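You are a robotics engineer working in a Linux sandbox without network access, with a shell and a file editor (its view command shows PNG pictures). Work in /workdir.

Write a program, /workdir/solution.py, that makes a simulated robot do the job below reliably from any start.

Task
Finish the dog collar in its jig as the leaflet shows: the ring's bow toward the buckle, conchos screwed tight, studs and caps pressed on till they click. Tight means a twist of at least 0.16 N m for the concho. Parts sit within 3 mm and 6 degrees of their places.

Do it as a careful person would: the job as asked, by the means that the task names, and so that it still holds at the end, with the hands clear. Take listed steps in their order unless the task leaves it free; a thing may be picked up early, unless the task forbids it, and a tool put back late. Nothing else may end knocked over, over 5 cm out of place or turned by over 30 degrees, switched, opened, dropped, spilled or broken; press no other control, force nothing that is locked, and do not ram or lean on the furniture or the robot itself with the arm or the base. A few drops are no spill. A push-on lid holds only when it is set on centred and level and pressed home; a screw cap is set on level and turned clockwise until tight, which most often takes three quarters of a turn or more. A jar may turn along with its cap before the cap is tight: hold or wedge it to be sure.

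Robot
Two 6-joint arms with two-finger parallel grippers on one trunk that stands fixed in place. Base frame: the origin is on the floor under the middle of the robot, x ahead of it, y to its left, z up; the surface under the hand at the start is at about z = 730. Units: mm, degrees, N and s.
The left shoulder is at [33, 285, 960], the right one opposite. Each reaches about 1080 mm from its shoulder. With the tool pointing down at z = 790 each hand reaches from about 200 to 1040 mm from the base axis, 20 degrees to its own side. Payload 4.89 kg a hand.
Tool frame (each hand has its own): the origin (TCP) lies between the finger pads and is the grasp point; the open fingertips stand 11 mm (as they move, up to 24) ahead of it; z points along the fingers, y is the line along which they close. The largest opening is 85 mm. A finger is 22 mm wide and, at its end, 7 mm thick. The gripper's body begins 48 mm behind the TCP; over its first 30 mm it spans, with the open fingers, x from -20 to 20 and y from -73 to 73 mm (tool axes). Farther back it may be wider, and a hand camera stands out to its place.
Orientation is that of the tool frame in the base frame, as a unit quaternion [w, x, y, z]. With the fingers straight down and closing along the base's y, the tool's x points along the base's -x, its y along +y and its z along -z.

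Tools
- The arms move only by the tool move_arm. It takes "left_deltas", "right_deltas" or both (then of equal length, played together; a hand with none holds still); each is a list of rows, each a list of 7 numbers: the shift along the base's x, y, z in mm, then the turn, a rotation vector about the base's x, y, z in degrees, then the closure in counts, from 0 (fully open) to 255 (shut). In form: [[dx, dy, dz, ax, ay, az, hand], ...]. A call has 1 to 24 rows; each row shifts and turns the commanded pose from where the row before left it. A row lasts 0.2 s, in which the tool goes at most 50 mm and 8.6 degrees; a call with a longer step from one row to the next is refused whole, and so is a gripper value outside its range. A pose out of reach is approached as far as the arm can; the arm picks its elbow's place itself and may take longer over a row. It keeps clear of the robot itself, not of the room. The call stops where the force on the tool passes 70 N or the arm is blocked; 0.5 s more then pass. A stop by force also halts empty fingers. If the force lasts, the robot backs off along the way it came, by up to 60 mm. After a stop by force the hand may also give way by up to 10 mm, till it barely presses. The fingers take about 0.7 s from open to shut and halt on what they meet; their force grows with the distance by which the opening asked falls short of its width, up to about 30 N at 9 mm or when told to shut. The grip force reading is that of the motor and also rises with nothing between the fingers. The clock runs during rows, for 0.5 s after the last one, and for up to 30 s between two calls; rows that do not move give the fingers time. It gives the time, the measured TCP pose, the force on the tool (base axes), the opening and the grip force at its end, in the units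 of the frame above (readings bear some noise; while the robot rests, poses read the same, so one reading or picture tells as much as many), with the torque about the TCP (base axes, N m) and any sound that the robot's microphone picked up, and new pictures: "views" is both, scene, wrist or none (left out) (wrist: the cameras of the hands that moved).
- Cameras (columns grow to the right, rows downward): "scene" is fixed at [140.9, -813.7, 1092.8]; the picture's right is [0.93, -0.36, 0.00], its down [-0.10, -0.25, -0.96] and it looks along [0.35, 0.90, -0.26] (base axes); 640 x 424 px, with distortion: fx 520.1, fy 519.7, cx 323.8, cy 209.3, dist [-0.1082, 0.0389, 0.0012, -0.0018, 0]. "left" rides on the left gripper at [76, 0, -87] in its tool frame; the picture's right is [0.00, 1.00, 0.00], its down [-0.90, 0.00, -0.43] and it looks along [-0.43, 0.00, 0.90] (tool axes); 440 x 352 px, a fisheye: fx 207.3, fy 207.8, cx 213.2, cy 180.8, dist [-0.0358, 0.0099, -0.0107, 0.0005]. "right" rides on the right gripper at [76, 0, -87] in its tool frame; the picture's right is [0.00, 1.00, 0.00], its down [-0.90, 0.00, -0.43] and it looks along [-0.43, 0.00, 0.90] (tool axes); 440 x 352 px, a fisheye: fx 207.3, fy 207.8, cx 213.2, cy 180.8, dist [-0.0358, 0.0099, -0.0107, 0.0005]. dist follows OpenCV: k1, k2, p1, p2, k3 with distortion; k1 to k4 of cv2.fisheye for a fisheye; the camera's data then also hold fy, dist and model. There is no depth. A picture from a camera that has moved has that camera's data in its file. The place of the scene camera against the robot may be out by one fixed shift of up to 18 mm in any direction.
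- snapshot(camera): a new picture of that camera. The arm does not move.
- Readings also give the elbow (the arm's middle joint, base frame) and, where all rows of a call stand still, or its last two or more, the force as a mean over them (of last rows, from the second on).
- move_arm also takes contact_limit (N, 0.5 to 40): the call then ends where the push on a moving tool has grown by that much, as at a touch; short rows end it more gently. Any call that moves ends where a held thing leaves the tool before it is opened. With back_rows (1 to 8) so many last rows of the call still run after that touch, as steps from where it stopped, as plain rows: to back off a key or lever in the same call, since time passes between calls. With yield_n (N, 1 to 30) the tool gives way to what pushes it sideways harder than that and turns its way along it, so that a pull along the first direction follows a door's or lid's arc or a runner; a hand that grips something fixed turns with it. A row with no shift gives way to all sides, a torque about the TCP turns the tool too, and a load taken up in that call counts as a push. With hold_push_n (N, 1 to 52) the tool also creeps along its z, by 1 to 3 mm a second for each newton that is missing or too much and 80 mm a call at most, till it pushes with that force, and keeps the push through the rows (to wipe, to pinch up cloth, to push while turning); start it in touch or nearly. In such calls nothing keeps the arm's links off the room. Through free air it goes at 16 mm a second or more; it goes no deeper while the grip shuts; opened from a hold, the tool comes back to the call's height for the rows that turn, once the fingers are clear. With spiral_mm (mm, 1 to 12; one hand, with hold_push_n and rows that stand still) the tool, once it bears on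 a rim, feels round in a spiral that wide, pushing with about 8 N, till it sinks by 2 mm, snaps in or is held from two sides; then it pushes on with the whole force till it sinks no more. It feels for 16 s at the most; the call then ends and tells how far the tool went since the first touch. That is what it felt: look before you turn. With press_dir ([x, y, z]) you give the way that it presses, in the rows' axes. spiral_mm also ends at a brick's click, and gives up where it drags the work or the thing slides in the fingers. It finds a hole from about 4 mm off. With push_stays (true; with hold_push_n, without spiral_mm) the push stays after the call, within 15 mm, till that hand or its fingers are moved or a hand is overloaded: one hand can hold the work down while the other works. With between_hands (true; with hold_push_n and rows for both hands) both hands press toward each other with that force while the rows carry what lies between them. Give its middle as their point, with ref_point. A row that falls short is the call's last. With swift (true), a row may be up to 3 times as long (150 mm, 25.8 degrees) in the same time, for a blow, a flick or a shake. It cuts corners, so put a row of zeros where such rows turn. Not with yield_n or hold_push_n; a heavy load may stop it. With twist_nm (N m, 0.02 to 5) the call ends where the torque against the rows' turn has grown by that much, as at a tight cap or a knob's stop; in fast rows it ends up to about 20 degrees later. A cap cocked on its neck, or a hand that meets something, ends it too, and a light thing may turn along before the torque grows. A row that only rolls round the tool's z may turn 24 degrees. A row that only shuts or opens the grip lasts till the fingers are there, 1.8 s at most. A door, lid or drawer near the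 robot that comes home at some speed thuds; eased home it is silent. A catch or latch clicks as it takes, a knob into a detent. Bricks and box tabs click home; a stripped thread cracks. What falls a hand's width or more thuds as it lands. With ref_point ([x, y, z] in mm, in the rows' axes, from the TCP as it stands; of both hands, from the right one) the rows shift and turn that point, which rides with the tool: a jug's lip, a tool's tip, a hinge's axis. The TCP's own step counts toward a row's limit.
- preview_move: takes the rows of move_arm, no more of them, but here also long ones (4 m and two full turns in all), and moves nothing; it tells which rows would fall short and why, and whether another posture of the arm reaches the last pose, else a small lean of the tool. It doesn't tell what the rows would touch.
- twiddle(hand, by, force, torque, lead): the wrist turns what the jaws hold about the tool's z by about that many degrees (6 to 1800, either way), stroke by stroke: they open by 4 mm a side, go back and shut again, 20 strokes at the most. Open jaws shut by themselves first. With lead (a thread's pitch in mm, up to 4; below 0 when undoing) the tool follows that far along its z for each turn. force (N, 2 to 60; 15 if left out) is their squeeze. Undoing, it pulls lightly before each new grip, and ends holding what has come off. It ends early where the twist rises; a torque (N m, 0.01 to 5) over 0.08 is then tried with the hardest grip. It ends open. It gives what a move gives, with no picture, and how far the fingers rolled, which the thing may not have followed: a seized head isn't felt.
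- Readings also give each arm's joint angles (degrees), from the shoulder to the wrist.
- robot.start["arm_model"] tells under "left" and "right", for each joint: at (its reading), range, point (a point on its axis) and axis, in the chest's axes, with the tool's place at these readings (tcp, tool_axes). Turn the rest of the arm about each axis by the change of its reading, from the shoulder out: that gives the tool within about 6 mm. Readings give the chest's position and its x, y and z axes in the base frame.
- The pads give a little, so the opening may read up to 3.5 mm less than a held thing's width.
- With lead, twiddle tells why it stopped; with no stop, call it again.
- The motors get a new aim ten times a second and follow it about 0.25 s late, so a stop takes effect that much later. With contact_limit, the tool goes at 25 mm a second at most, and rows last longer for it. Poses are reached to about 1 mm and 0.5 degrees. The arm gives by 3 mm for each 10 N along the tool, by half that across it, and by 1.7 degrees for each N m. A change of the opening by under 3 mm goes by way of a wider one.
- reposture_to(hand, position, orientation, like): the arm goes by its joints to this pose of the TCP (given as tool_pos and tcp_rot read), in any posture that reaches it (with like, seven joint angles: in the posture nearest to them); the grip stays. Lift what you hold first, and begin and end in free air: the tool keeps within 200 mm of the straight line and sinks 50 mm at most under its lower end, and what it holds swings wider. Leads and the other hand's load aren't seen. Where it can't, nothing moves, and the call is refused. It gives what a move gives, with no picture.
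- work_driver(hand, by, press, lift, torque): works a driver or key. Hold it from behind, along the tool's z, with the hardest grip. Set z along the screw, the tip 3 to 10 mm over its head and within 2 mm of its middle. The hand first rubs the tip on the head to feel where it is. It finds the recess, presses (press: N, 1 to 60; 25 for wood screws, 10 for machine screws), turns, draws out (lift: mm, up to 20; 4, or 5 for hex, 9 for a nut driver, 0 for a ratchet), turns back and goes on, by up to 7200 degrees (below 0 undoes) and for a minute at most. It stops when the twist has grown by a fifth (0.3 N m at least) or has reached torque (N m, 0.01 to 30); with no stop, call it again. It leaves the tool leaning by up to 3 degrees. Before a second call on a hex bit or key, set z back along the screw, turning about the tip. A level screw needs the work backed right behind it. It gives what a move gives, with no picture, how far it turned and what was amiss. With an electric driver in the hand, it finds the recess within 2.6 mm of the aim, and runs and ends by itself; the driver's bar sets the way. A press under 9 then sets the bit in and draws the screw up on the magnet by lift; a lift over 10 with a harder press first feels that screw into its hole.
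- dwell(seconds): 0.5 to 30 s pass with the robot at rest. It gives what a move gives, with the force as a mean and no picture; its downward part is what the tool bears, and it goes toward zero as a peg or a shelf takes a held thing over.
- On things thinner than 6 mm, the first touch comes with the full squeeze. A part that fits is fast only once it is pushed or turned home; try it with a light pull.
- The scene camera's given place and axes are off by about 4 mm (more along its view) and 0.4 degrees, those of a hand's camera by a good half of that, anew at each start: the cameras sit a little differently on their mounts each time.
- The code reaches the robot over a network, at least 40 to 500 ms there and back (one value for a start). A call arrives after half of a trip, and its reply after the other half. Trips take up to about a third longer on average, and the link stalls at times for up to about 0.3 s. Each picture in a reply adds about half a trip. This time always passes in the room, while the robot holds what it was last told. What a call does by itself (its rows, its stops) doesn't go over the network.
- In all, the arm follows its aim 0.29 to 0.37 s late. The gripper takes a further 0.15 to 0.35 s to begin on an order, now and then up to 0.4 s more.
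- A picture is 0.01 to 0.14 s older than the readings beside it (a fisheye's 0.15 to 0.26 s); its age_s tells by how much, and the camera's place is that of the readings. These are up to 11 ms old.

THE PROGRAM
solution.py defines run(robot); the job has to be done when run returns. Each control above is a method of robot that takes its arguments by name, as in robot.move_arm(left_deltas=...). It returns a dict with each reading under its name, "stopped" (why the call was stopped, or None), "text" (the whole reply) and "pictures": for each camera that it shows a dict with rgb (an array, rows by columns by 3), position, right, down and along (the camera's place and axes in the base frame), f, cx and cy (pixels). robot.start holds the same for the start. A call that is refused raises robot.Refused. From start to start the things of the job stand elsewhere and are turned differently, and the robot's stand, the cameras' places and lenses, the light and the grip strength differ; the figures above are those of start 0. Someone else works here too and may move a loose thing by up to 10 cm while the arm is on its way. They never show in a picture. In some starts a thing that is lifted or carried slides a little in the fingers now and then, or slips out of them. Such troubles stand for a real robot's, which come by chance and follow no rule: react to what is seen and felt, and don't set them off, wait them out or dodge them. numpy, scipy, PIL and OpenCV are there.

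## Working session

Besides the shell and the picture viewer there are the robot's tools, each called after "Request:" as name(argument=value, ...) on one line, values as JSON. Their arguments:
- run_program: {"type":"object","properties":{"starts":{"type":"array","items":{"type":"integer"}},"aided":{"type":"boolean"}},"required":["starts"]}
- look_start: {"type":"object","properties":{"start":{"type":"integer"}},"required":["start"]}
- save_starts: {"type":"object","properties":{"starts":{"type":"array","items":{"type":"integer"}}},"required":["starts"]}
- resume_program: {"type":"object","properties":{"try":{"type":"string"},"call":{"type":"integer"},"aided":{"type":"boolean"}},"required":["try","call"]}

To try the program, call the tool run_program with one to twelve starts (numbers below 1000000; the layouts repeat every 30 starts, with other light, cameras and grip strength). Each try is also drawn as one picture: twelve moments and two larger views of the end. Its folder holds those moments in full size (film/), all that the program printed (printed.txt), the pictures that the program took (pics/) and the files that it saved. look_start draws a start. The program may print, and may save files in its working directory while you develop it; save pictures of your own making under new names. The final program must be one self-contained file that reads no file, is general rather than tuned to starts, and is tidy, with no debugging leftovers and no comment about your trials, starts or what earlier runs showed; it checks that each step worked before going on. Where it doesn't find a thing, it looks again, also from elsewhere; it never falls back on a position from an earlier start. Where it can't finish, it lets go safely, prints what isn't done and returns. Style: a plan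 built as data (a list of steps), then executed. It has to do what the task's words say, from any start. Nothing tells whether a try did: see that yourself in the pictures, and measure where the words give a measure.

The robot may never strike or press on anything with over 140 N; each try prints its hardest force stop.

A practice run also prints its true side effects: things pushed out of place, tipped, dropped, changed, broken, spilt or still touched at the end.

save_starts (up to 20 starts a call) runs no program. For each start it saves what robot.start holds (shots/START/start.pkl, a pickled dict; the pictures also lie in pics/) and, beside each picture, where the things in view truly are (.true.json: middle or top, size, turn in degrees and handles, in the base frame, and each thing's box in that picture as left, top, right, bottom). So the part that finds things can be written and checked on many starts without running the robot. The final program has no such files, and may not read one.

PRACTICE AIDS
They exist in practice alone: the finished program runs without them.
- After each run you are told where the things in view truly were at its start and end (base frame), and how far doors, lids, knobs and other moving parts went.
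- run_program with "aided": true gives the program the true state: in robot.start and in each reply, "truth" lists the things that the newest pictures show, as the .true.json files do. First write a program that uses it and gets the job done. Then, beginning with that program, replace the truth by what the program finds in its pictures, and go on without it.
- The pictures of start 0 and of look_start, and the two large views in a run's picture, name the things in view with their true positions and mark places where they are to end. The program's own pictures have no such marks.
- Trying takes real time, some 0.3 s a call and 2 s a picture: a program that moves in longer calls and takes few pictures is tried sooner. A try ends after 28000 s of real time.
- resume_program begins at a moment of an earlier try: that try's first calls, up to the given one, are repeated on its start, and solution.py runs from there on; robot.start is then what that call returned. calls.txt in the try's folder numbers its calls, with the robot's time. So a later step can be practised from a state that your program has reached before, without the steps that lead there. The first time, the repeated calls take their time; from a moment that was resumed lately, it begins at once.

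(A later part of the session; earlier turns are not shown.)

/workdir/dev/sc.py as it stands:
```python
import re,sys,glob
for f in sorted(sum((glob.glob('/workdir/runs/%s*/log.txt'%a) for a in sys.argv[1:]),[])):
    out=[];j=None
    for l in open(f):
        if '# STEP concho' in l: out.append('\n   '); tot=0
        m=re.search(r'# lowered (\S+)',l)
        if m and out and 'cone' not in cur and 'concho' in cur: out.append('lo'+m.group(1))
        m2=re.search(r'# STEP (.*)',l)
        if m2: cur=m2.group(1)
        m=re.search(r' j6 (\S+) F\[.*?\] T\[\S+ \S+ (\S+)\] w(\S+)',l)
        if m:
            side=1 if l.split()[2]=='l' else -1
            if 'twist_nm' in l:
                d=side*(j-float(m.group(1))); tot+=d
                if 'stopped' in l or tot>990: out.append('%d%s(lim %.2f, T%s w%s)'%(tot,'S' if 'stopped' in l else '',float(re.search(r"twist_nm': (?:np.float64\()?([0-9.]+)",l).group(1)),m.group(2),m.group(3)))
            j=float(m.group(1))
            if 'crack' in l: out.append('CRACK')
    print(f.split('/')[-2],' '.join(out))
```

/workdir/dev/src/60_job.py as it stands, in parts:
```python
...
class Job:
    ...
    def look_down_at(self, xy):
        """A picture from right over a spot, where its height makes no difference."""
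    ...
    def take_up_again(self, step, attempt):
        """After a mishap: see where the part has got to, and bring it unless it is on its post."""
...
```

```bash
cd /workdir; cat > dev/st.sh <<'E'
#!/bin/bash
# st.sh RUN step-regex
awk -v pat="$2" '/# STEP/{on=($0~pat)} on' /workdir/runs/$1/log.txt | grep -v "# parts" | sed -E "s/\{'stops so far': '[^']*'\}?//; s/\{'stops so far.*//; s/stopped in row ([0-9]+) \(\w+ hand\): (.{0,22})[^{]*/STOP\1 \2 /; s/_run_module_as_main.|_run_code.|look_down_at.|take_up_again.|\{'views': 'wrist'\}//g; s/,//g; s/ T\[[^]]*\]//; s/ j6 \S+//; s/'contact_limit': /cl/; s/ F\[-?[01]\.[0-9]+ -?[01]\.[0-9]+ -?[01]\.[0-9]+\]//; s/ +/ /g" | cut -c1-${3:-150}
E
chmod +x dev/st.sh; dev/st.sh 023_start201 "cap at .225" | grep -v "settle" | head -70; python3 dev/sc.py 023_start225 023_start137 023_start238
```

```text
 # STEP rivet cap at +225.5 mm
28 86.1 l locate_place/look n5 p[533.9 246.1 814.7] e[-90.2 -0.2 -0.0] w29.2 PIC13
 # fit_strap <534.48 96.77 761.84 h89.6>
29 89.0 l locate/look n9 p[437.9 229.1 815.3] e[-90.2 -0.2 -0.0] w29.2 PIC14
 # pinpoint <440.98 306.38 753.04 h90.0>
30 92.0 l bring/pick/feel_down n11 p[440.8 310.3 791.0] e[-90.6 -0.2 -0.0] w22.3 
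31 93.7 l bring/pick/feel_down n5 {cl4} p[441.2 310.3 780.4] e[-90.6 -0.2 -0.0] w22.3 
32 95.1 l bring/pick n1 p[441.2 310.3 780.3] e[-90.6 -0.2 -0.0] F[0.28 -0.04 2.74] w0.0 STOP1 the held thing left th {'stopped in row 1 (left hand)': 
 # TROUBLE the left arm did not get there: STOP1 the held thing left th 
33 97.1 l clear_hand n5 p[440.8 309.6 815.4] e[-90.6 -0.2 -0.0] w9.9 
34 99.8 l look n10 p[531.5 245.1 815.9] e[-90.6 -0.2 -0.0] w9.9 PIC15
35 103.1 l survey/look n13 p[490.9 244.2 860.0] e[-0.0 -0.2 -0.1] w9.9 PIC16
36 106.7 l survey/look n14 p[490.7 -55.3 858.3] e[-0.1 -0.2 -0.1] w9.9 PIC17
37 112.2 l locate_place/look n20 p[534.2 245.4 815.3] e[-90.2 0.2 -0.3] w9.9 PIC18
 # fit_strap <535.62 96.67 761.84 h89.8>
38 115.1 l locate/look n8 p[459.2 232.9 816.6] e[-90.2 0.2 -0.3] w9.9 PIC19
 # pinpoint <457.92 309.88 753.04 h90.0>
39 118.3 l bring/pick/feel_down n12 p[461.3 312.5 805.0] e[-149.9 0.4 0.0] w0.0 
40 122.4 l bring/pick/feel_down n22 {cl3} p[461.0 312.1 776.7] e[-149.9 0.4 0.0] w0.0 STOP18 the force on the tool {'stopped in row 18 (left hand)': "
 # felt -0.19
41 125.1 l bring/pick/feel_down n10 p[461.9 312.4 781.4] e[-150.0 0.2 -0.1] w22.1 
42 126.7 l bring/pick/feel_down n5 {cl4} p[461.6 312.3 771.3] e[-150.0 0.2 -0.1] w22.1 
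43 128.2 l bring/pick n1 p[461.6 312.3 771.3] e[-150.0 0.2 -0.1] w11.4 
 # origin [-4.30 0.28 26.46]
48 137.5 l bring/set_on/feel_down n8 {cl5} p[536.5 326.3 794.8] e[-90.4 0.1 -0.2] w11.4 STOP6 the force on the tool {'stopped in row 6 (left hand)': "
 # lowered 6.51 [-0.28 -0.07]
51 141.8 l bring/set_on/feel_down n8 {cl5} p[536.6 327.3 794.8] e[-90.4 0.1 -0.2] w11.4 STOP6 the force on the tool {'stopped in row 6 (left hand)': "
 # lowered 6.51 [0.72 -0.17]
54 146.3 l bring/set_on/feel_down n9 {cl5} p[536.3 324.9 794.9] e[-90.4 0.1 -0.2] w11.4 STOP7 the force on the tool {'stopped in row 7 (left hand)': "
 # lowered 6.61 [-1.68 0.12]
57 150.6 l bring/set_on/feel_down n8 {cl5} p[536.8 326.3 794.9] e[-90.4 0.1 -0.2] w11.4 STOP6 the force on the tool {'stopped in row 6 (left hand)': "
 # lowered 6.61 [-0.28 -0.37]
59 153.9 l bring/set_on/feel_down n9 {cl5} p[536.1 326.5 794.7] e[-90.4 0.1 -0.2] w11.4 STOP7 the force on the tool {'stopped in row 7 (left hand)': "
 # lowered 6.41 [-0.08 0.33]
63 159.5 l bring/set_on/feel_down n9 {cl5} p[534.9 328.4 794.7] e[-90.4 0.1 -0.2] w11.4 STOP7 the force on the tool {'stopped in row 7 (left hand)': "
 # lowered 6.41 [1.81 1.54]
66 163.8 l bring/set_on/feel_down n9 {cl5} p[535.1 327.3 794.8] e[-90.4 0.1 -0.2] w11.4 STOP6 the force on the tool {'stopped in row 6 (left hand)': "
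 # lowered 6.51 [0.71 1.33]
70 169.2 l bring/set_on/feel_down n9 {cl5} p[536.7 328.7 794.9] e[-90.4 0.1 -0.2] w11.4 STOP6 the force on the tool {'stopped in row 6 (left hand)': "
 # lowered 6.61 [2.12 -0.26]
 # TROUBLE the rivet cap at +225.5 mm does not go over its post
71 172.7 l clear_hand/put_down/feel_down n13 p[474.4 328.4 789.0] e[-89.9 0.1 -0.2] w11.4 
72 175.4 l clear_hand/put_down/feel_down n10 {cl4} p[474.9 328.8 771.5] e[-89.9 0.1 -0.2] w11.4 
73 177.7 l clear_hand n6 p[474.3 329.9 814.7] e[-89.9 0.1 -0.2] w20.5 
74 180.2 l look n9 p[534.1 245.7 814.1] e[-89.9 0.1 -0.2] w20.5 PIC20
75 184.4 l survey/overview/look n17 p[419.4 -0.2 1051.3] e[0.0 -0.1 -0.0] w20.5 PIC21
 # find_strap <531.86 96.49 761.84 h90.2>
76 188.4 l survey/look n16 p[545.0 263.4 861.9] e[0.0 -0.1 -0.0] w20.5 PIC22
77 191.4 l survey/look n11 p[545.4 94.7 859.6] e[0.0 -0.1 -0.0] w20.5 PIC23
78 194.3 l survey/look n11 p[542.5 -75.2 862.3] e[0.0 -0.1 -0.0] w20.5 PIC24
79 200.1 l locate_place/look n20 p[529.6 244.2 813.9] e[-89.7 0.1 -0.2] w20.5 PIC25
 # fit_strap <535.17 96.83 761.84 h89.8>
80 202.7 l locate/look n7 p[475.3 246.0 815.5] e[-90.2 0.0 -0.2] w20.5 PIC26
 # pinpoint <475.79 323.72 753.04 h90.0>
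81 205.0 l bring/pick/feel_down n8 p[475.9 327.2 805.3] e[-90.2 0.0 -0.2] w0.0 
82 209.2 l bring/pick/feel_down n22 {cl3} p[476.6 328.0 776.7] e[-90.2 0.0 -0.2] w0.0 STOP18 the force on the tool {'stopped in row 18 (left hand)': "
 # felt -0.19
83 211.8 l bring/pick/feel_down n10 p[476.5 327.7 781.2] e[-90.2 0.4 0.1] w21.9 
84 213.5 l bring/pick/feel_down n5 {cl4} p[475.5 327.2 771.9] e[-90.2 0.4 0.1] w21.9 
85 215.2 l bring/pick n1 p[475.5 327.2 771.9] e[-90.2 0.4 0.1] w11.4 
 # origin [-3.52 0.49 27.04]
88 221.5 l bring/set_on/feel_down n8 {cl5} p[536.9 326.1 795.2] e[-90.2 0.0 -0.2] w11.4 STOP5 the force on the tool {'stopped in row 5 (left hand)': "
 # lowered 6.33 [0.18 -0.96]
90 224.8 l bring/set_on/feel_down n9 {cl5} p[535.8 326.0 795.3] e[-90.2 0.0 -0.2] w11.4 STOP6 the force on the tool {'stopped in row 6 (left hand)': "
 # lowered 6.43 [0.08 0.14]
93 229.2 l bring/set_on/feel_down n9 {cl5} p[536.1 325.6 795.1] e[-90.2 0.0 -0.2] w11.4 STOP7 the force on the tool {'stopped in row 7 (left hand)': "
 # lowered 6.23 [-0.32 -0.16]
96 233.8 l bring/set_on/feel_down n8 {cl5} p[535.7 328.0 794.9] e[-90.2 0.1 -0.1] F[0.3 0.9 2.0] w11.4 STOP7 the force on the tool {'stopped in row 7 
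 # lowered 6.02 [2.12 0.29]
 # pushed 6.02
023_start137 
    lo6.80 1076S(lim 0.15, T-0.02 w24.9) 1106S(lim 0.21, T-0.13 w24.9) 1141(lim 0.45, T0.08 w25.5) 
    lo4.70 1101S(lim 0.15, T-0.13 w24.8) 1122S(lim 0.32, T-0.06 w24.8) 1157(lim 0.38, T0.18 w24.8) 
    lo4.90 1078S(lim 0.15, T-0.14 w24.9) 1100S(lim 0.33, T-0.03 w24.9) 1135(lim 0.35, T0.23 w24.9)
023_start225 
    lo6.20 1099S(lim 0.15, T-0.16 w24.9) 1141(lim 0.35, T0.02 w24.9) 1147S(lim 0.15, T-0.13 w25.9) 1190(lim 0.32, T0.06 w25.6) 1218S(lim 0.15, T0.0 w25.2) 1218S(lim 0.19, T0.01 w25.2) 1253(lim 0.31, T0.18 w24.9) 
    lo4.40 1088S(lim 0.15, T-0.16 w24.8) 1130(lim 0.35, T-0.01 w25.1) 1153S(lim 0.15, T0.0 w25.5) 1152S(lim 0.19, T-0.04 w25.2) 1187(lim 0.36, T0.26 w25.2) 
    lo4.40 1083S(lim 0.15, T-0.15 w24.8) 1125(lim 0.34, T0.02 w24.8) 1139S(lim 0.15, T0.0 w25.1) 1138S(lim 0.19, T0.01 w25.1) 1173(lim 0.31, T0.25 w25.1)
023_start238 
    lo4.50 1095S(lim 0.15, T-0.19 w24.7) 1139(lim 0.38, T0.05 w25.5) 1140S(lim 0.15, T-0.12 w25.6) 1170S(lim 0.31, T-0.04 w25.2) 1206(lim 0.36, T0.24 w24.8) 
    lo7.30 lo4.40 1078S(lim 0.15, T-0.12 w25.7) 1101S(lim 0.31, T-0.05 w24.7) 1137(lim 0.37, T0.15 w24.7) 
    lo5.00 1076S(lim 0.15, T-0.13 w25.5) 1095S(lim 0.32, T-0.02 w25.5) 1131(lim 0.34, T0.24 w24.9)
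```

```bash
cd /workdir; ls; ls dev dev/src; wc -l dev/src/*.py solution.py; cat dev/build.sh
```

```text
dev
pics
runs
shots
solution.py
start0
dev:
S0.pkl
base.py
build.sh
c1.py
c2.py
c3.py
c4.py
c5.py
c6.py
cal.pkl
cal0L.npy
collect.py
collect2.py
data.py
exp.py
exp2.py
exp3.py
fk.py
fk2.py
h1.py
h2.py
h3.py
k1.py
k2.py
lg.py
sc.py
seen.py
sheet.py
src
src_v1
src_v2
st.sh
t1.py
t2.py
t3.py
t4.py
t5.py
t6.py
t7.py
tail.py
v1.py
v2.py
v3.py
v4.py
v5.py
v6.py

dev/src:
05_head.py
10_geometry.py
15_kit.py
20_mat.py
30_parts.py
40_strap.py
50_hand.py
60_job.py
    11 dev/src/05_head.py
   107 dev/src/10_geometry.py
    50 dev/src/15_kit.py
    82 dev/src/20_mat.py
    84 dev/src/30_parts.py
    37 dev/src/40_strap.py
   240 dev/src/50_hand.py
   521 dev/src/60_job.py
  1188 solution.py
  2320 total
#!/bin/bash
cd /workdir/dev
if [ "$1" = final ]; then cat src/*.py | grep -v '^ *note(' > ../solution.py; else cat src/*.py tail.py $1 > ../solution.py; fi
python3 -m py_compile ../solution.py && wc -l ../solution.py; rm -rf ../__pycache__
```

```bash
cd /workdir/dev/src; cat 05*.py 10*.py 20*.py
```

```text
from contextlib import suppress
from dataclasses import dataclass, replace

import cv2
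import numpy as np
from scipy.ndimage import gaussian_filter1d, map_coordinates, maximum_filter1d, minimum_filter1d
from scipy.optimize import least_squares, linear_sum_assignment
from scipy.spatial.transform import Rotation

MAT_TOP = 745.0
MAT_SIZE = np.array([700.0, 300.0])

# ---------------------------------------------------------------- geometry

DOWN = np.diag([-1.0, 1.0, -1.0])


def unit(angle):
    return np.array([np.cos(np.radians(angle)), np.sin(np.radians(angle))])


def wrap(angle, period=360.0):
    return (angle + period / 2) % period - period / 2


def blur(image, sigma):
    return cv2.GaussianBlur(image, (0, 0), sigma)


def span(low, high, step):
    return np.arange(low, high + step / 2, step)


def tool_axes(yaw, lean=0.0):
    """Fingers down, turned by yaw about the vertical and leaning about the tool's x."""
    return Rotation.from_euler('xz', [lean, yaw], degrees=True).as_matrix() @ DOWN


@dataclass
class Pose:
    """A level frame: its origin and the heading of its first axis."""
    x: float
    y: float
    z: float
    heading: float = 0.0

    @property
    def xy(self):
        return np.array([self.x, self.y])

    def at(self, along=0.0, across=0.0, up=0.0):
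        along, across, up = np.broadcast_arrays(along, across, up)
        c, s = unit(self.heading)
        return np.stack([self.x + c * along - s * across, self.y + s * along + c * across, self.z + up], -1)

    def local(self, points):
        c, s = unit(self.heading)
        dx, dy = points[..., 0] - self.x, points[..., 1] - self.y
        return c * dx + s * dy, c * dy - s * dx

    def moved(self, along=0.0, across=0.0, up=0.0, turn=0.0):
        return Pose(*self.at(along, across, up), self.heading + turn)


class View:
    """A picture of a hand's fisheye camera; mount is the camera's error (shift, turn) in its own axes.

    Colours are log ratios to green, counted from the mat's colour, so that light and cast drop out.
    """

    def __init__(self, picture, mount=np.zeros(6)):
        self.picture = picture
        log = np.log(np.asarray(picture['rgb'], np.float32) + 6)
        self.light = log[..., 1]
        red, blue = log[..., 0] - self.light, log[..., 2] - self.light
        self.lit = (blur(log.max(-1), 1) > np.log(36)).astype(np.float32)
        green = (blur(red + blue, 1.5) < -0.2) & (blur(red, 1.5) < -0.1) & (self.light > np.log(45))
        tint = [np.median(c[green]) for c in (red, blue)] if green.sum() > 500 else [-0.27, -0.1]
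        self.red, self.blue = red - np.float32(tint[0]), blue - np.float32(tint[1])
        self.mat = (np.hypot(blur(self.red, 1), blur(self.blue, 1)) < 0.1) * self.lit
        u, _, vt = np.linalg.svd(np.column_stack([picture['right'], picture['down'], picture['along']]))
        self.given_axes = u @ vt
        self.focal = np.array([picture['f'], picture['fy']])
        self.centre = np.array([picture['cx'], picture['cy']])
        self.set_mount(mount)

    def set_mount(self, mount):
        self.position = np.asarray(self.picture['position']) + self.given_axes @ mount[:3]
        self.axes = self.given_axes @ Rotation.from_rotvec(mount[3:6], degrees=True).as_matrix()

    def _bend(self, angle):
        k, a2 = self.picture['dist'], angle * angle
        return 1 + a2 * (k[0] + a2 * (k[1] + a2 * (k[2] + a2 * k[3])))

    def project(self, points):
        p = (np.asarray(points) - self.position) @ self.axes
        radius = np.hypot(p[..., 0], p[..., 1]) + 1e-9
        angle = np.minimum(np.arctan2(radius, p[..., 2]), 1.4)
        return self.centre + self.focal * p[..., :2] * (angle * self._bend(angle) / radius)[..., None]

    def on_level(self, pixels, z):
        d = (np.asarray(pixels) - self.centre) / self.focal
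        bent = np.hypot(d[..., 0], d[..., 1]) + 1e-9
        angle = bent
        for _ in range(6):
            angle = bent / self._bend(angle)
        rays = np.concatenate([d * (np.sin(angle) / bent)[..., None], np.cos(angle)[..., None]], -1) @ self.axes.T
        return self.position + rays * ((z - self.position[2]) / rays[..., 2])[..., None]

    def sample(self, image, points):
        pixels = self.project(points)
        return map_coordinates(image, [pixels[..., 1], pixels[..., 0]], order=1, cval=0.0)

    def from_above(self, image, pose, along, across):
        """The image laid out on the level of pose: one row for each across, one column for each along."""
        pixels = self.project(pose.at(along[None, :], across[:, None])).astype(np.float32)
        return cv2.remap(image, pixels[..., 0], pixels[..., 1], cv2.INTER_LINEAR)


# ---------------------------------------------------------------- the mat, and the cameras' mounts

GRID_PITCH = 25.0


def largest_box(mask, pose, along, across):
    """The rectangle round the largest patch of a mask: its pose (long side first), length and width."""
    contours = cv2.findContours(mask.astype(np.uint8), cv2.RETR_EXTERNAL, cv2.CHAIN_APPROX_SIMPLE)[0]
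    if not contours:
        return None, 0.0, 0.0
    (column, row), size, turn = cv2.minAreaRect(max(contours, key=cv2.contourArea))
    step = along[1] - along[0]
    turn = wrap(turn + (0 if size[0] > size[1] else 90), 180)
    return pose.moved(along[0] + column * step, across[0] + row * step, turn=turn), max(size) * step, min(size) * step


def find_mat(view, top):
    """The mat's rough pose and the half lengths of its sides, from a picture of the whole bench."""
    level, along, across = Pose(450, 0, top, 90), span(-700, 700, 2), span(-450, 350, 2)
    mask = (view.from_above(view.mat, level, along, across) > 0.5).astype(np.uint8)
    mask = cv2.morphologyEx(mask, cv2.MORPH_OPEN, np.ones((3, 3)))
    mat, length, width = largest_box(cv2.morphologyEx(mask, cv2.MORPH_CLOSE, np.ones((15, 15))), level, along, across)
    return mat if abs(length - MAT_SIZE[0]) < 40 and abs(width - MAT_SIZE[1]) < 30 else None


def grid_marks(view, mat):
    """Points on the mat's grid lines, as rows of pixel column, pixel row and the axis that the line crosses."""
    ridge = view.light - blur(view.light, 2.5)
    clear = cv2.erode(view.mat, np.ones((5, 5)))
    marks = []
    for axis in (0, 1):
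        frame = mat.moved(turn=90 * axis)
        middle = frame.local(view.position)
        half = MAT_SIZE / 2 - 18 if axis == 0 else MAT_SIZE[::-1] / 2 - 18
        along, across = (span(max(-h, m - 170), min(h, m + 170), step) for h, m, step in zip(half, middle, (0.25, 1.0)))
        if min(len(along), len(across)) < 20:
            continue
        strips = len(across) // 20
        flat = [view.from_above(image, frame, along, across[:strips * 20]).reshape(strips, 20, -1) for image in (ridge, clear)]
        profile, seen = gaussian_filter1d(flat[0].mean(1), 1.5), flat[1].min(1) > 0.9
        peak = (profile == maximum_filter1d(profile, 81)) & (profile > 0.008) & (minimum_filter1d(seen, 13, mode='constant') > 0)
        for strip, k in zip(*np.nonzero(peak)):
            before, top, after = profile[strip, k - 1:k + 2]
            place = along[k] + 0.125 * (before - after) / (before - 2 * top + after - 1e-9)
            marks.append([*view.project(frame.at(place, across[strip * 20] + 9.5)), axis])
    return np.array(marks).reshape(-1, 3)


def calibrate(views, mat):
    """The mount under which the grid looks the same in all the views, the mat's height, and the scatter left."""
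    marks = [grid_marks(view, mat) for view in views]
    if min(map(len, marks)) < 20:
        return None, None, np.inf
    axis = np.concatenate(marks)[:, 2].astype(int)

    def places(x):
        grid = Pose(mat.x, mat.y, x[6], x[7])
        for view in views:
            view.set_mount(x[:6])
        along, across = grid.local(np.concatenate([v.on_level(m[:, :2], grid.z) for v, m in zip(views, marks)]))
        return np.where(axis == 0, along, across)

    def misfit(x):
        return np.append(wrap(places(x) - x[8:10][axis], GRID_PITCH), [*x[:3] / 30, *x[3:6] / 3])

    def scatter(x):
        found = places(x)
        return np.append(found - (np.bincount(line, weight * found) / np.bincount(line, weight))[line], [*x[:3] / 30, *x[3:6] / 3])

    x = np.array([0, 0, 0, 0, 0, 0, mat.z, mat.heading, 0, 0])
    phase = np.exp(2j * np.pi * places(x) / GRID_PITCH)
    x[8:10] = [np.angle(phase[axis == a].sum()) * GRID_PITCH / (2 * np.pi) for a in (0, 1)]
    for scale in (3.0, 1.0):
        x = least_squares(misfit, x, loss='cauchy', f_scale=scale, xtol=1e-4).x
    line = np.unique(2 * np.round((places(x) - x[8:10][axis]) / GRID_PITCH) + axis, return_inverse=True)[1]
    error, x = misfit(x)[:-6], x[:8]
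    for scale in (1.0, 0.4, 0.3):
        weight = 1 / (1 + (error / scale) ** 2) ** 2
        x = least_squares(lambda x: scatter(x) * np.append(np.sqrt(weight), np.ones(6)), x).x
        error = scatter(x)[:-6]
    return x[:6], x[6], float(np.median(np.abs(error)))
```

```bash
cd /workdir/dev/src; cat 15*.py 30*.py 40*.py 50*.py
```

```text
# ---------------------------------------------------------------- the kit
# Shapes are distances from a part's edge (below 0 inside), with the first axis toward the buckle.


def disc(radius):
    return lambda along, across: np.hypot(along, across) - radius


def keeper_shape(along, across):
    return np.hypot(np.maximum(np.abs(along) - 15.0, 0), across) - 10.0


def ring_shape(along, across):
    """The origin is the middle of the bar."""
    to_bow = np.abs(np.hypot(np.maximum(along - 16.3, 0), across) - 15.7)
    to_bar = np.hypot(along, np.maximum(np.abs(across) - 15.7, 0))
    return np.where(along > 0, np.minimum(to_bow, to_bar), to_bar) - 2.2


@dataclass(frozen=True)
class Kind:
    name: str
    shape: object
    period: int        # the least turn that leaves it looking the same; 0 for a round one
    colour: tuple      # red, blue, and how far from each it may look
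    edge: float        # its visible edge over its underside
    height: float
    width: float       # between the fingers
    middle: float = 0  # along it, from its origin


STEEL, RED = (0.29, 0.06, 0.24, 0.2), (0.97, 0.08, 0.5, 0.22)
BRASS, TURQUOISE = (0.5, -0.6, 0.36, 0.36), (-0.48, 0.15, 0.45, 0.45)
RING = Kind('ring', ring_shape, 360, STEEL, edge=2.2, height=4.4, width=35.8, middle=14.0)
KEEPER = Kind('keeper', keeper_shape, 180, RED, edge=3.0, height=8.0, width=20.0)
CAP = Kind('rivet cap', disc(6.0), 0, BRASS, edge=5.0, height=7.8, width=12.0)
ROSETTE = Kind('rosette', disc(17.0), 0, RED, edge=3.0, height=3.0, width=34.0)
CONCHO = Kind('concho', disc(13.0), 0, STEEL, edge=7.0, height=10.7, width=26.0)
CONE = Kind('cone', disc(6.5), 0, STEEL, edge=5.0, height=12.9, width=13.0)
STONE = Kind('stone', disc(6.0), 0, TURQUOISE, edge=5.5, height=11.0, width=14.0)
POST = Kind('post', disc(1.9), 0, STEEL, edge=0.0, height=0.0, width=3.8)
KINDS = (RING, KEEPER, CAP, ROSETTE, CONCHO, CONE, STONE)

PEDESTAL = 8.0         # over the mat
STRAP_TOP = 16.8       # over the mat
SEAM = 16.5            # from the strap's centre line
POSTS = {225.5: 7.5, 194.5: 7.5, 100: 8.5, 0: 8.5, -100: 8.5,  # place along the strap: height over it
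         **{place: 4.2 for place in (164, 136, 64, 36, -36, -64, -136, -164)}}
JIG_SIZE = (628.0, 65.0)

# ---------------------------------------------------------------- finding parts


@dataclass
class Sighting:
    kind: Kind
    pose: Pose         # of its underside
    score: float

    @property
    def middle(self):
        return self.pose.at(self.kind.middle)[:2]

    def discs(self, radius):
        """Rows of x, y and radius that cover it."""
        return [[*self.pose.at(self.kind.middle + along)[:2], radius] for along in ((-15, 0, 15) if self.kind.period else (0,))]


def likeness(view, colour):
    red, blue, red_reach, blue_reach = colour
    off = np.hypot((blur(view.red, 0.6) - red) / red_reach, (blur(view.blue, 0.6) - blue) / blue_reach)
    return np.clip(2 - 2 * off, 0, 1) * view.lit


def match(view, kind, area, half_length, half_width, least=0.4):
    """Parts of one kind that lie on the level of area and within it, best first, to about a millimetre."""
    reach = 40 if kind.period else int(kind.width / 2) + 8
    along, across = span(-half_length - reach, half_length + reach, 1), span(-half_width - reach, half_width + reach, 1)
    image = view.from_above(likeness(view, kind.colour), area.moved(up=kind.edge), along, across)
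    cells = np.stack(np.meshgrid(span(-reach, reach, 1), span(-reach, reach, 1)), -1)
    turns = np.arange(0, kind.period or 1, 6)
    scores = []
    for turn in turns:
        distance = kind.shape(*Pose(0, 0, 0, turn).local(cells))
        inside, around = distance < -0.5, (distance > 2.5) & (distance < 6)
        kernel = inside / inside.sum() - 2 * around / around.sum()
        scores.append(cv2.matchTemplate(image, kernel.astype(np.float32), cv2.TM_CCORR))
    best, turn = np.max(scores, 0), turns[np.argmax(scores, 0)]
    peaks = zip(*np.nonzero((best == cv2.dilate(best, np.ones((2 * int(kind.width * 0.4) + 1,) * 2))) & (best > least)))
    found = [Sighting(kind, area.moved(j - half_length, i - half_width, turn=turn[i, j]), best[i, j]) for i, j in peaks]
    return apart(found)


def apart(sightings):
    """The best sighting of each thing, best first."""
    kept = []
    for new in sorted(sightings, key=lambda s: -s.score):
        if all(np.linalg.norm(old.middle - new.middle) > (old.kind.width + new.kind.width) / 2 - 2 for old in kept):
            kept.append(new)
    return kept


def outline(shape, middle):
    """Points round a shape's outer edge and the normals there."""
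    rays = unit(np.arange(0, 360, 6.0) + 3).T
    middle = np.array([middle, 0.0])
    radii = span(0, 30, 0.05)
    inside = shape(*np.moveaxis(middle + rays[:, None] * radii[:, None], -1, 0)) < 0
    points = middle + rays * (inside * radii).max(1)[:, None]
    normals = np.stack([shape(*(points + d).T) - shape(*(points - d).T) for d in 0.1 * np.eye(2)], -1)
    return points, normals / np.linalg.norm(normals, axis=1)[:, None]


def fit_edge(view, kind, pose, reach=2.0):
    """Lay a shape on the nearest colour edges. Gives its pose, or None where the edges don't bear it out."""
    points, normals = outline(kind.shape, kind.middle)
    offsets = span(-reach, reach, 0.1)
    lever = (points[:, 0] * normals[:, 1] - points[:, 1] * normals[:, 0]) * np.radians(1) * bool(kind.period)
    effect = np.column_stack([normals, lever, np.ones(len(points))])
    for _ in range(3):
        lines = pose.at(*np.moveaxis(points[:, None] + normals[:, None] * offsets[:, None], -1, 0))
        slope = np.hypot(*(gaussian_filter1d(view.sample(c, lines), 4, order=1, mode='nearest') for c in (view.red, view.blue)))
        edges = offsets[slope.argmax(1)]
        fit = least_squares(lambda x: np.append(effect @ x - edges, 0.01 * x), np.zeros(4), loss='cauchy', f_scale=0.3)
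        pose = pose.moved(fit.x[0], fit.x[1], turn=fit.x[2])
    return pose if np.mean(np.abs(fit.fun[:-4]) < 0.5) > 0.55 and abs(fit.x[3]) < 1.3 else None


def pinpoint(view, sighting):
    """The exact pose of a part that lies right under the camera."""
    kind = sighting.kind
    pose = fit_edge(view, kind, sighting.pose.moved(up=kind.edge))
    return pose and pose.moved(up=-kind.edge)

# ---------------------------------------------------------------- finding the strap


def find_strap(view, mat):
    """The rough pose of the strap's top at its middle post, heading for the buckle, from a picture of the bench."""
    level = mat.moved(up=STRAP_TOP)
    along, across = (span(-half, half, 2) for half in MAT_SIZE / 2)
    red, blue = (view.from_above(c, level, along, across) for c in (view.red, view.blue))
    tan = cv2.morphologyEx(((red > 0.35) & (blue < -0.08)).astype(np.uint8), cv2.MORPH_CLOSE, np.ones((5, 5)))
    jig, length, width = largest_box(cv2.morphologyEx(tan, cv2.MORPH_OPEN, np.ones((5, 5))), level, along, across)
    if abs(length - JIG_SIZE[0]) > 25 or abs(width - JIG_SIZE[1]) > 20:
        return None
    steel = [view.from_above(view.blue, jig.moved(turn=turn), span(265, 305, 1), span(-22, 22, 1)).mean() for turn in (0, 180)]
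    return jig.moved(turn=180 * np.argmax(steel)).moved(-3.5)


def fit_strap(view, strap, place, posts):
    """The strap's exact pose at a place along it, by its seams and by those bare posts that are named."""
    pale = blur(view.red, 3) - blur(view.red, 0.6)
    spot = strap.moved(place)
    stretch = span(max(-55, -260 - place), min(55, 250 - place), 1)[:, None]
    shifts, turns = np.meshgrid(span(-14, 14, 0.25), span(-5, 5, 0.2))
    across = (shifts[..., None] + np.tan(np.radians(turns))[..., None] * stretch.T)[..., None] + [-SEAM, SEAM]
    seams = view.sample(pale, spot.at(stretch, across)).mean(2).min(2)
    best = np.unravel_index(seams.argmax(), seams.shape)
    spot = spot.moved(across=shifts[best], turn=turns[best])
    slides = span(-13, 13, 0.25)
    dots = np.min([view.sample(pale, spot.at(p - place + slides, 0, POSTS[p] - 1)) for p in posts], 0)
    if seams.max() < 0.025 or dots.max() < 0.05:
        return None
    spot = spot.moved(slides[dots.argmax()])
    tops = [fit_edge(view, POST, spot.moved(p - place, up=POSTS[p] - 1), reach=1.4) for p in posts]
    if not all(tops):
        return None
    errors = [np.subtract(spot.local(top.xy), [p - place, 0]) for p, top in zip(posts, tops)]
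    return spot.moved(*np.mean(errors, 0)).moved(-place)

# ---------------------------------------------------------------- arms

CAMERA_OUT = 76.0
TRAVEL = 70.0          # the TCP over the mat, between places and for close looks

# The wrist has two postures: the plain one reaches far, the flipped one reaches close to the arm's base.
# Each of these is for the left arm, by posture: plain, then flipped.
REACH = ((298, 870), (195, 590))
JOINTS = ([10, -5, 0, 112, 107, 90, -80], [-25, 10, 0, 115, -56, -90, 65])
FLIP_STANDS = (((440, 200, 1020), (380, 440, 920)), ((400, 120, 1040), (320, 400, 900)), ((440, 400, 920), (440, 400, 920)))


class Trouble(Exception):
    """A step did not work out."""


def fingertip_reach(opening):
    """How far the fingertips stand ahead of the TCP."""
    return np.sqrt(57.5 ** 2 - (opening / 2 - 5.7) ** 2) - 33.17


def closure(opening):
    return float(np.interp(opening, [0, 8.1, 18, 28, 38.6, 48.8, 58.7, 72, 85], [255, 230, 200, 170, 140, 110, 80, 40, 0]))


class Hand:
    """One arm. Moves are queued as rows, which are steps from the commanded pose, so it keeps track of that."""

    def __init__(self, robot, name):
        self.robot, self.name = robot, name
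        self.side = 1 if name == 'left' else -1
        self.reply = robot.start
        self.mount, self.calibrated = np.zeros(6), False
        self.camera = np.array([CAMERA_OUT, 0, 0])
        self.flipped = False
        self.grip = closure(self.opening)
        self.holding = None
        self.touched = False
        self.heard = ''
        self.yaw = 0.0
        self.rows = []
        self._aim_at_reading()
        self.yaw_at_reading = self.yaw

    # readings

    def read(self, what):
        return self.reply[f'{self.name}_{what}']

    @property
    def position(self):
        return np.array(self.read('tool_pos'), float)

    @property
    def axes(self):
        w, x, y, z = self.read('tcp_rot')
        return Rotation.from_quat([x, y, z, w]).as_matrix()

    @property
    def opening(self):
        return self.read('gripper_width')

    @property
    def force(self):
        return np.array(self.reply.get(f'{self.name}_mean force', self.read('ft_force')), float)

    @property
    def twist(self):
        """The torque against a clockwise turn."""
        return self.read('torque')[2]

    @property
    def wrist_turn(self):
        """The last joint, counted the same way round as the yaw."""
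        return self.side * self.read('joint angles')[6]

    def point(self, in_tool):
        return self.position + self.axes @ in_tool

    def _aim_at_reading(self):
        self.aim, self.aim_axes = self.position, self.axes
        self.yaw += wrap(np.degrees(np.arctan2(-self.axes[0, 1], self.axes[1, 1])) - self.yaw)
        self.lean = 0.0
        self.readings = 1

    # queueing

    def _row(self, position, axes):
        turn = Rotation.from_matrix(axes @ self.aim_axes.T).as_rotvec(degrees=True)
        self.rows.append([*map(float, position - self.aim), *map(float, turn), self.grip])
        self.aim, self.aim_axes = position, axes

    def to(self, xy=None, z=None, yaw=None, lean=0.0, step=None):
        """A straight move: in even rows of the length step, or else eased, as the arm then ends nearer its aim."""
        start, yaw0, lean0 = self.aim, self.yaw, self.lean
        shift = np.array([*(start[:2] if xy is None else xy[:2]), start[2] if z is None else z]) - start
        self.yaw, self.lean = yaw0 if yaw is None else yaw, lean
        askew = Rotation.from_matrix(self.aim_axes @ tool_axes(yaw0, lean0).T).as_rotvec()
        angle = abs(self.yaw - yaw0) + abs(lean - lean0) + np.degrees(np.linalg.norm(askew))
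        length = np.linalg.norm(shift)
        count = int(np.ceil(max(1, angle / 8.4, length / step if step else max(length / 25.5, np.sqrt(length / 2.2)))))
        for k in np.arange(1, count + 1) / count:
            gone = k if step else k ** 3 * (10 - 15 * k + 6 * k * k)
            axes = tool_axes(yaw0 + k * (self.yaw - yaw0), lean0 + k * (lean - lean0))
            self._row(start + gone * shift, Rotation.from_rotvec(askew * (1 - k)).as_matrix() @ axes)
        return self

    def roll(self, by, step=23.5):
        """A turn about the tool's own axis, anticlockwise as seen from above."""
        count = int(np.ceil(abs(by) / step))
        for _ in range(count):
            self._row(self.aim, self.aim_axes @ Rotation.from_euler('z', -by / count, degrees=True).as_matrix())
        self.yaw += by
        return self

    def wait(self, rows=1):
        for _ in range(rows):
            self._row(self.aim, self.aim_axes)
        return self

    def jaws(self, opening):
        """The opening for the rows queued from here on."""
        self.grip = closure(opening)
        return self

    def let_go(self):
        self.holding = None
        return self.jaws(self.opening + 9).wait()

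    def drop_rows(self):
        if self.rows:
            self.rows, self.yaw = [], self.yaw_at_reading
            self._aim_at_reading()

    def rise(self, z):
        return self.to(z=z) if self.aim[2] < z - 3 else self

    def within_range(self, yaw):
        """That yaw, give or take whole turns, which leaves the last joint farthest from its stops."""
        turn = self.wrist_turn + self.yaw - self.yaw_at_reading
        return self.yaw + wrap(turn + yaw - self.yaw) - turn

    # acting

    def go(self, **options):
        """Play the queued rows, the last call with these options. Tells whether one of the options stopped it."""
        rows, self.rows = self.rows, []
        while rows:
            first = len(rows) - 24 if 24 < len(rows) <= 48 else 24
            batch, rows = rows[:first], rows[first:]
            self.reply = self.robot.move_arm(**{f'{self.name}_deltas': batch}, **({} if rows else options))
            self.heard += self.reply.get('heard') or ''
            if self.reply['stopped']:
                break
        stopped = self.reply['stopped']
        touched = bool(stopped) and 'changed by' in stopped
        strayed = not stopped and np.linalg.norm(self.position - self.aim) > 5 + np.linalg.norm(self.force)
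        if touched:
            self.aim = np.array([*self.aim[:2], self.position[2] - self.force[2] / 2.7])
        elif stopped or strayed:
            self._aim_at_reading()
        elif np.linalg.norm(self.force) < 1.5:
            self.readings = min(self.readings + 1, 10)
            self.aim = self.aim + (self.position - self.aim) / self.readings
        self.yaw_at_reading = self.yaw
        if self.holding and self.opening < self.holding.kind.width - 6:
            name, self.holding = self.holding.kind.name, None
            raise Trouble(f'the {name} slipped out of the fingers')
        if strayed or stopped and (rows or not touched and 'torque grew' not in stopped):
            raise Trouble(f'the {self.name} arm did not get there: {stopped or "out of reach"}')
        return bool(stopped)

    def feel_down(self, in_tool, height, force, step=1.2):
        """Straight down until this point of the tool is at a height or meets a force; gives the height it got to."""
        if self.rows:
            self.wait().go()
        self.touched = self.to(z=height - (self.aim_axes @ in_tool)[2], step=step).wait().go(contact_limit=force)
        return self.point(in_tool)[2]

    def look(self):
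        """Play the queued rows and take a picture once the hand is at rest."""
        self.wait(2).go(views='wrist')
        picture = self.reply['pictures'].get(self.name) or self.robot.snapshot(camera=self.name)['pictures'][self.name]
        view = View(picture, self.mount)
        self.camera = self.axes.T @ (view.position - self.position)
        return view

    def settle(self, in_tool, goal, within):
        """Play the queued rows, then nudge the hand until this point of the tool is at a goal: x, y and perhaps z."""
        if self.rows:
            self.wait().go()
        for _ in range(3):
            miss = np.append(goal - self.point(in_tool)[:len(goal)], 0)[:3]
            if np.hypot(*miss[:2]) < within and abs(miss[2]) < 0.9:
                break
            aim = self.aim + 0.7 * miss
            self.to(aim, aim[2]).wait().go()

    # postures

    def reaches(self, xy, flipped):
        own, other = (np.linalg.norm(xy - [60, 420 * side]) for side in (self.side, -self.side))
        return REACH[flipped][0] < own < REACH[flipped][1] and other > 315

    def yaw_across(self, heading):
        """The yaw at which the fingers close across a heading, with the camera toward the hand's own side."""
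        return -90 * self.side + wrap(heading + 90 * self.side, 180)

    def look_yaws(self, xy, heading, flipped):
        """The yaws, best first, at which the camera can be brought right over a spot."""
        yaws = self.yaw_across(heading) + np.array([0, 180, 90 * self.side])
        return [yaw for yaw in yaws if self.reaches(xy + CAMERA_OUT * unit(yaw), flipped)]

    def wrists_for(self, xy, heading):
        """The postures in which the hand can both look down at a spot and work on it."""
        return [flipped for flipped in (False, True) if self.reaches(xy, flipped) and self.look_yaws(xy, heading, flipped)]

    def set_wrist(self, flipped):
        for stands in FLIP_STANDS:
            if flipped == self.flipped:
                return
            start, end = (np.multiply(stands[posture], [1.0, self.side, 1.0]) for posture in (self.flipped, flipped))
            yaw = self.within_range(-90 * self.side)
            self.to(start, start[2], yaw).go()
            x, y, z, w = map(float, Rotation.from_matrix(tool_axes(yaw)).as_quat())
            try:
                self.reply = self.robot.reposture_to(hand=self.name, position=end.tolist(), orientation=[w, x, y, z], like=JOINTS[flipped])
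            except self.robot.Refused:
                note('REFUSED', stands)
                continue
            self.flipped = self.read('joint angles')[5] < 0
            self._aim_at_reading()
            self.yaw_at_reading = self.yaw
        if flipped != self.flipped:
            raise Trouble(f'the {self.name} wrist could not be turned over')

    def park(self):
        self.set_wrist(False)
        self.to([450, 480 * self.side], 1100).go()
```

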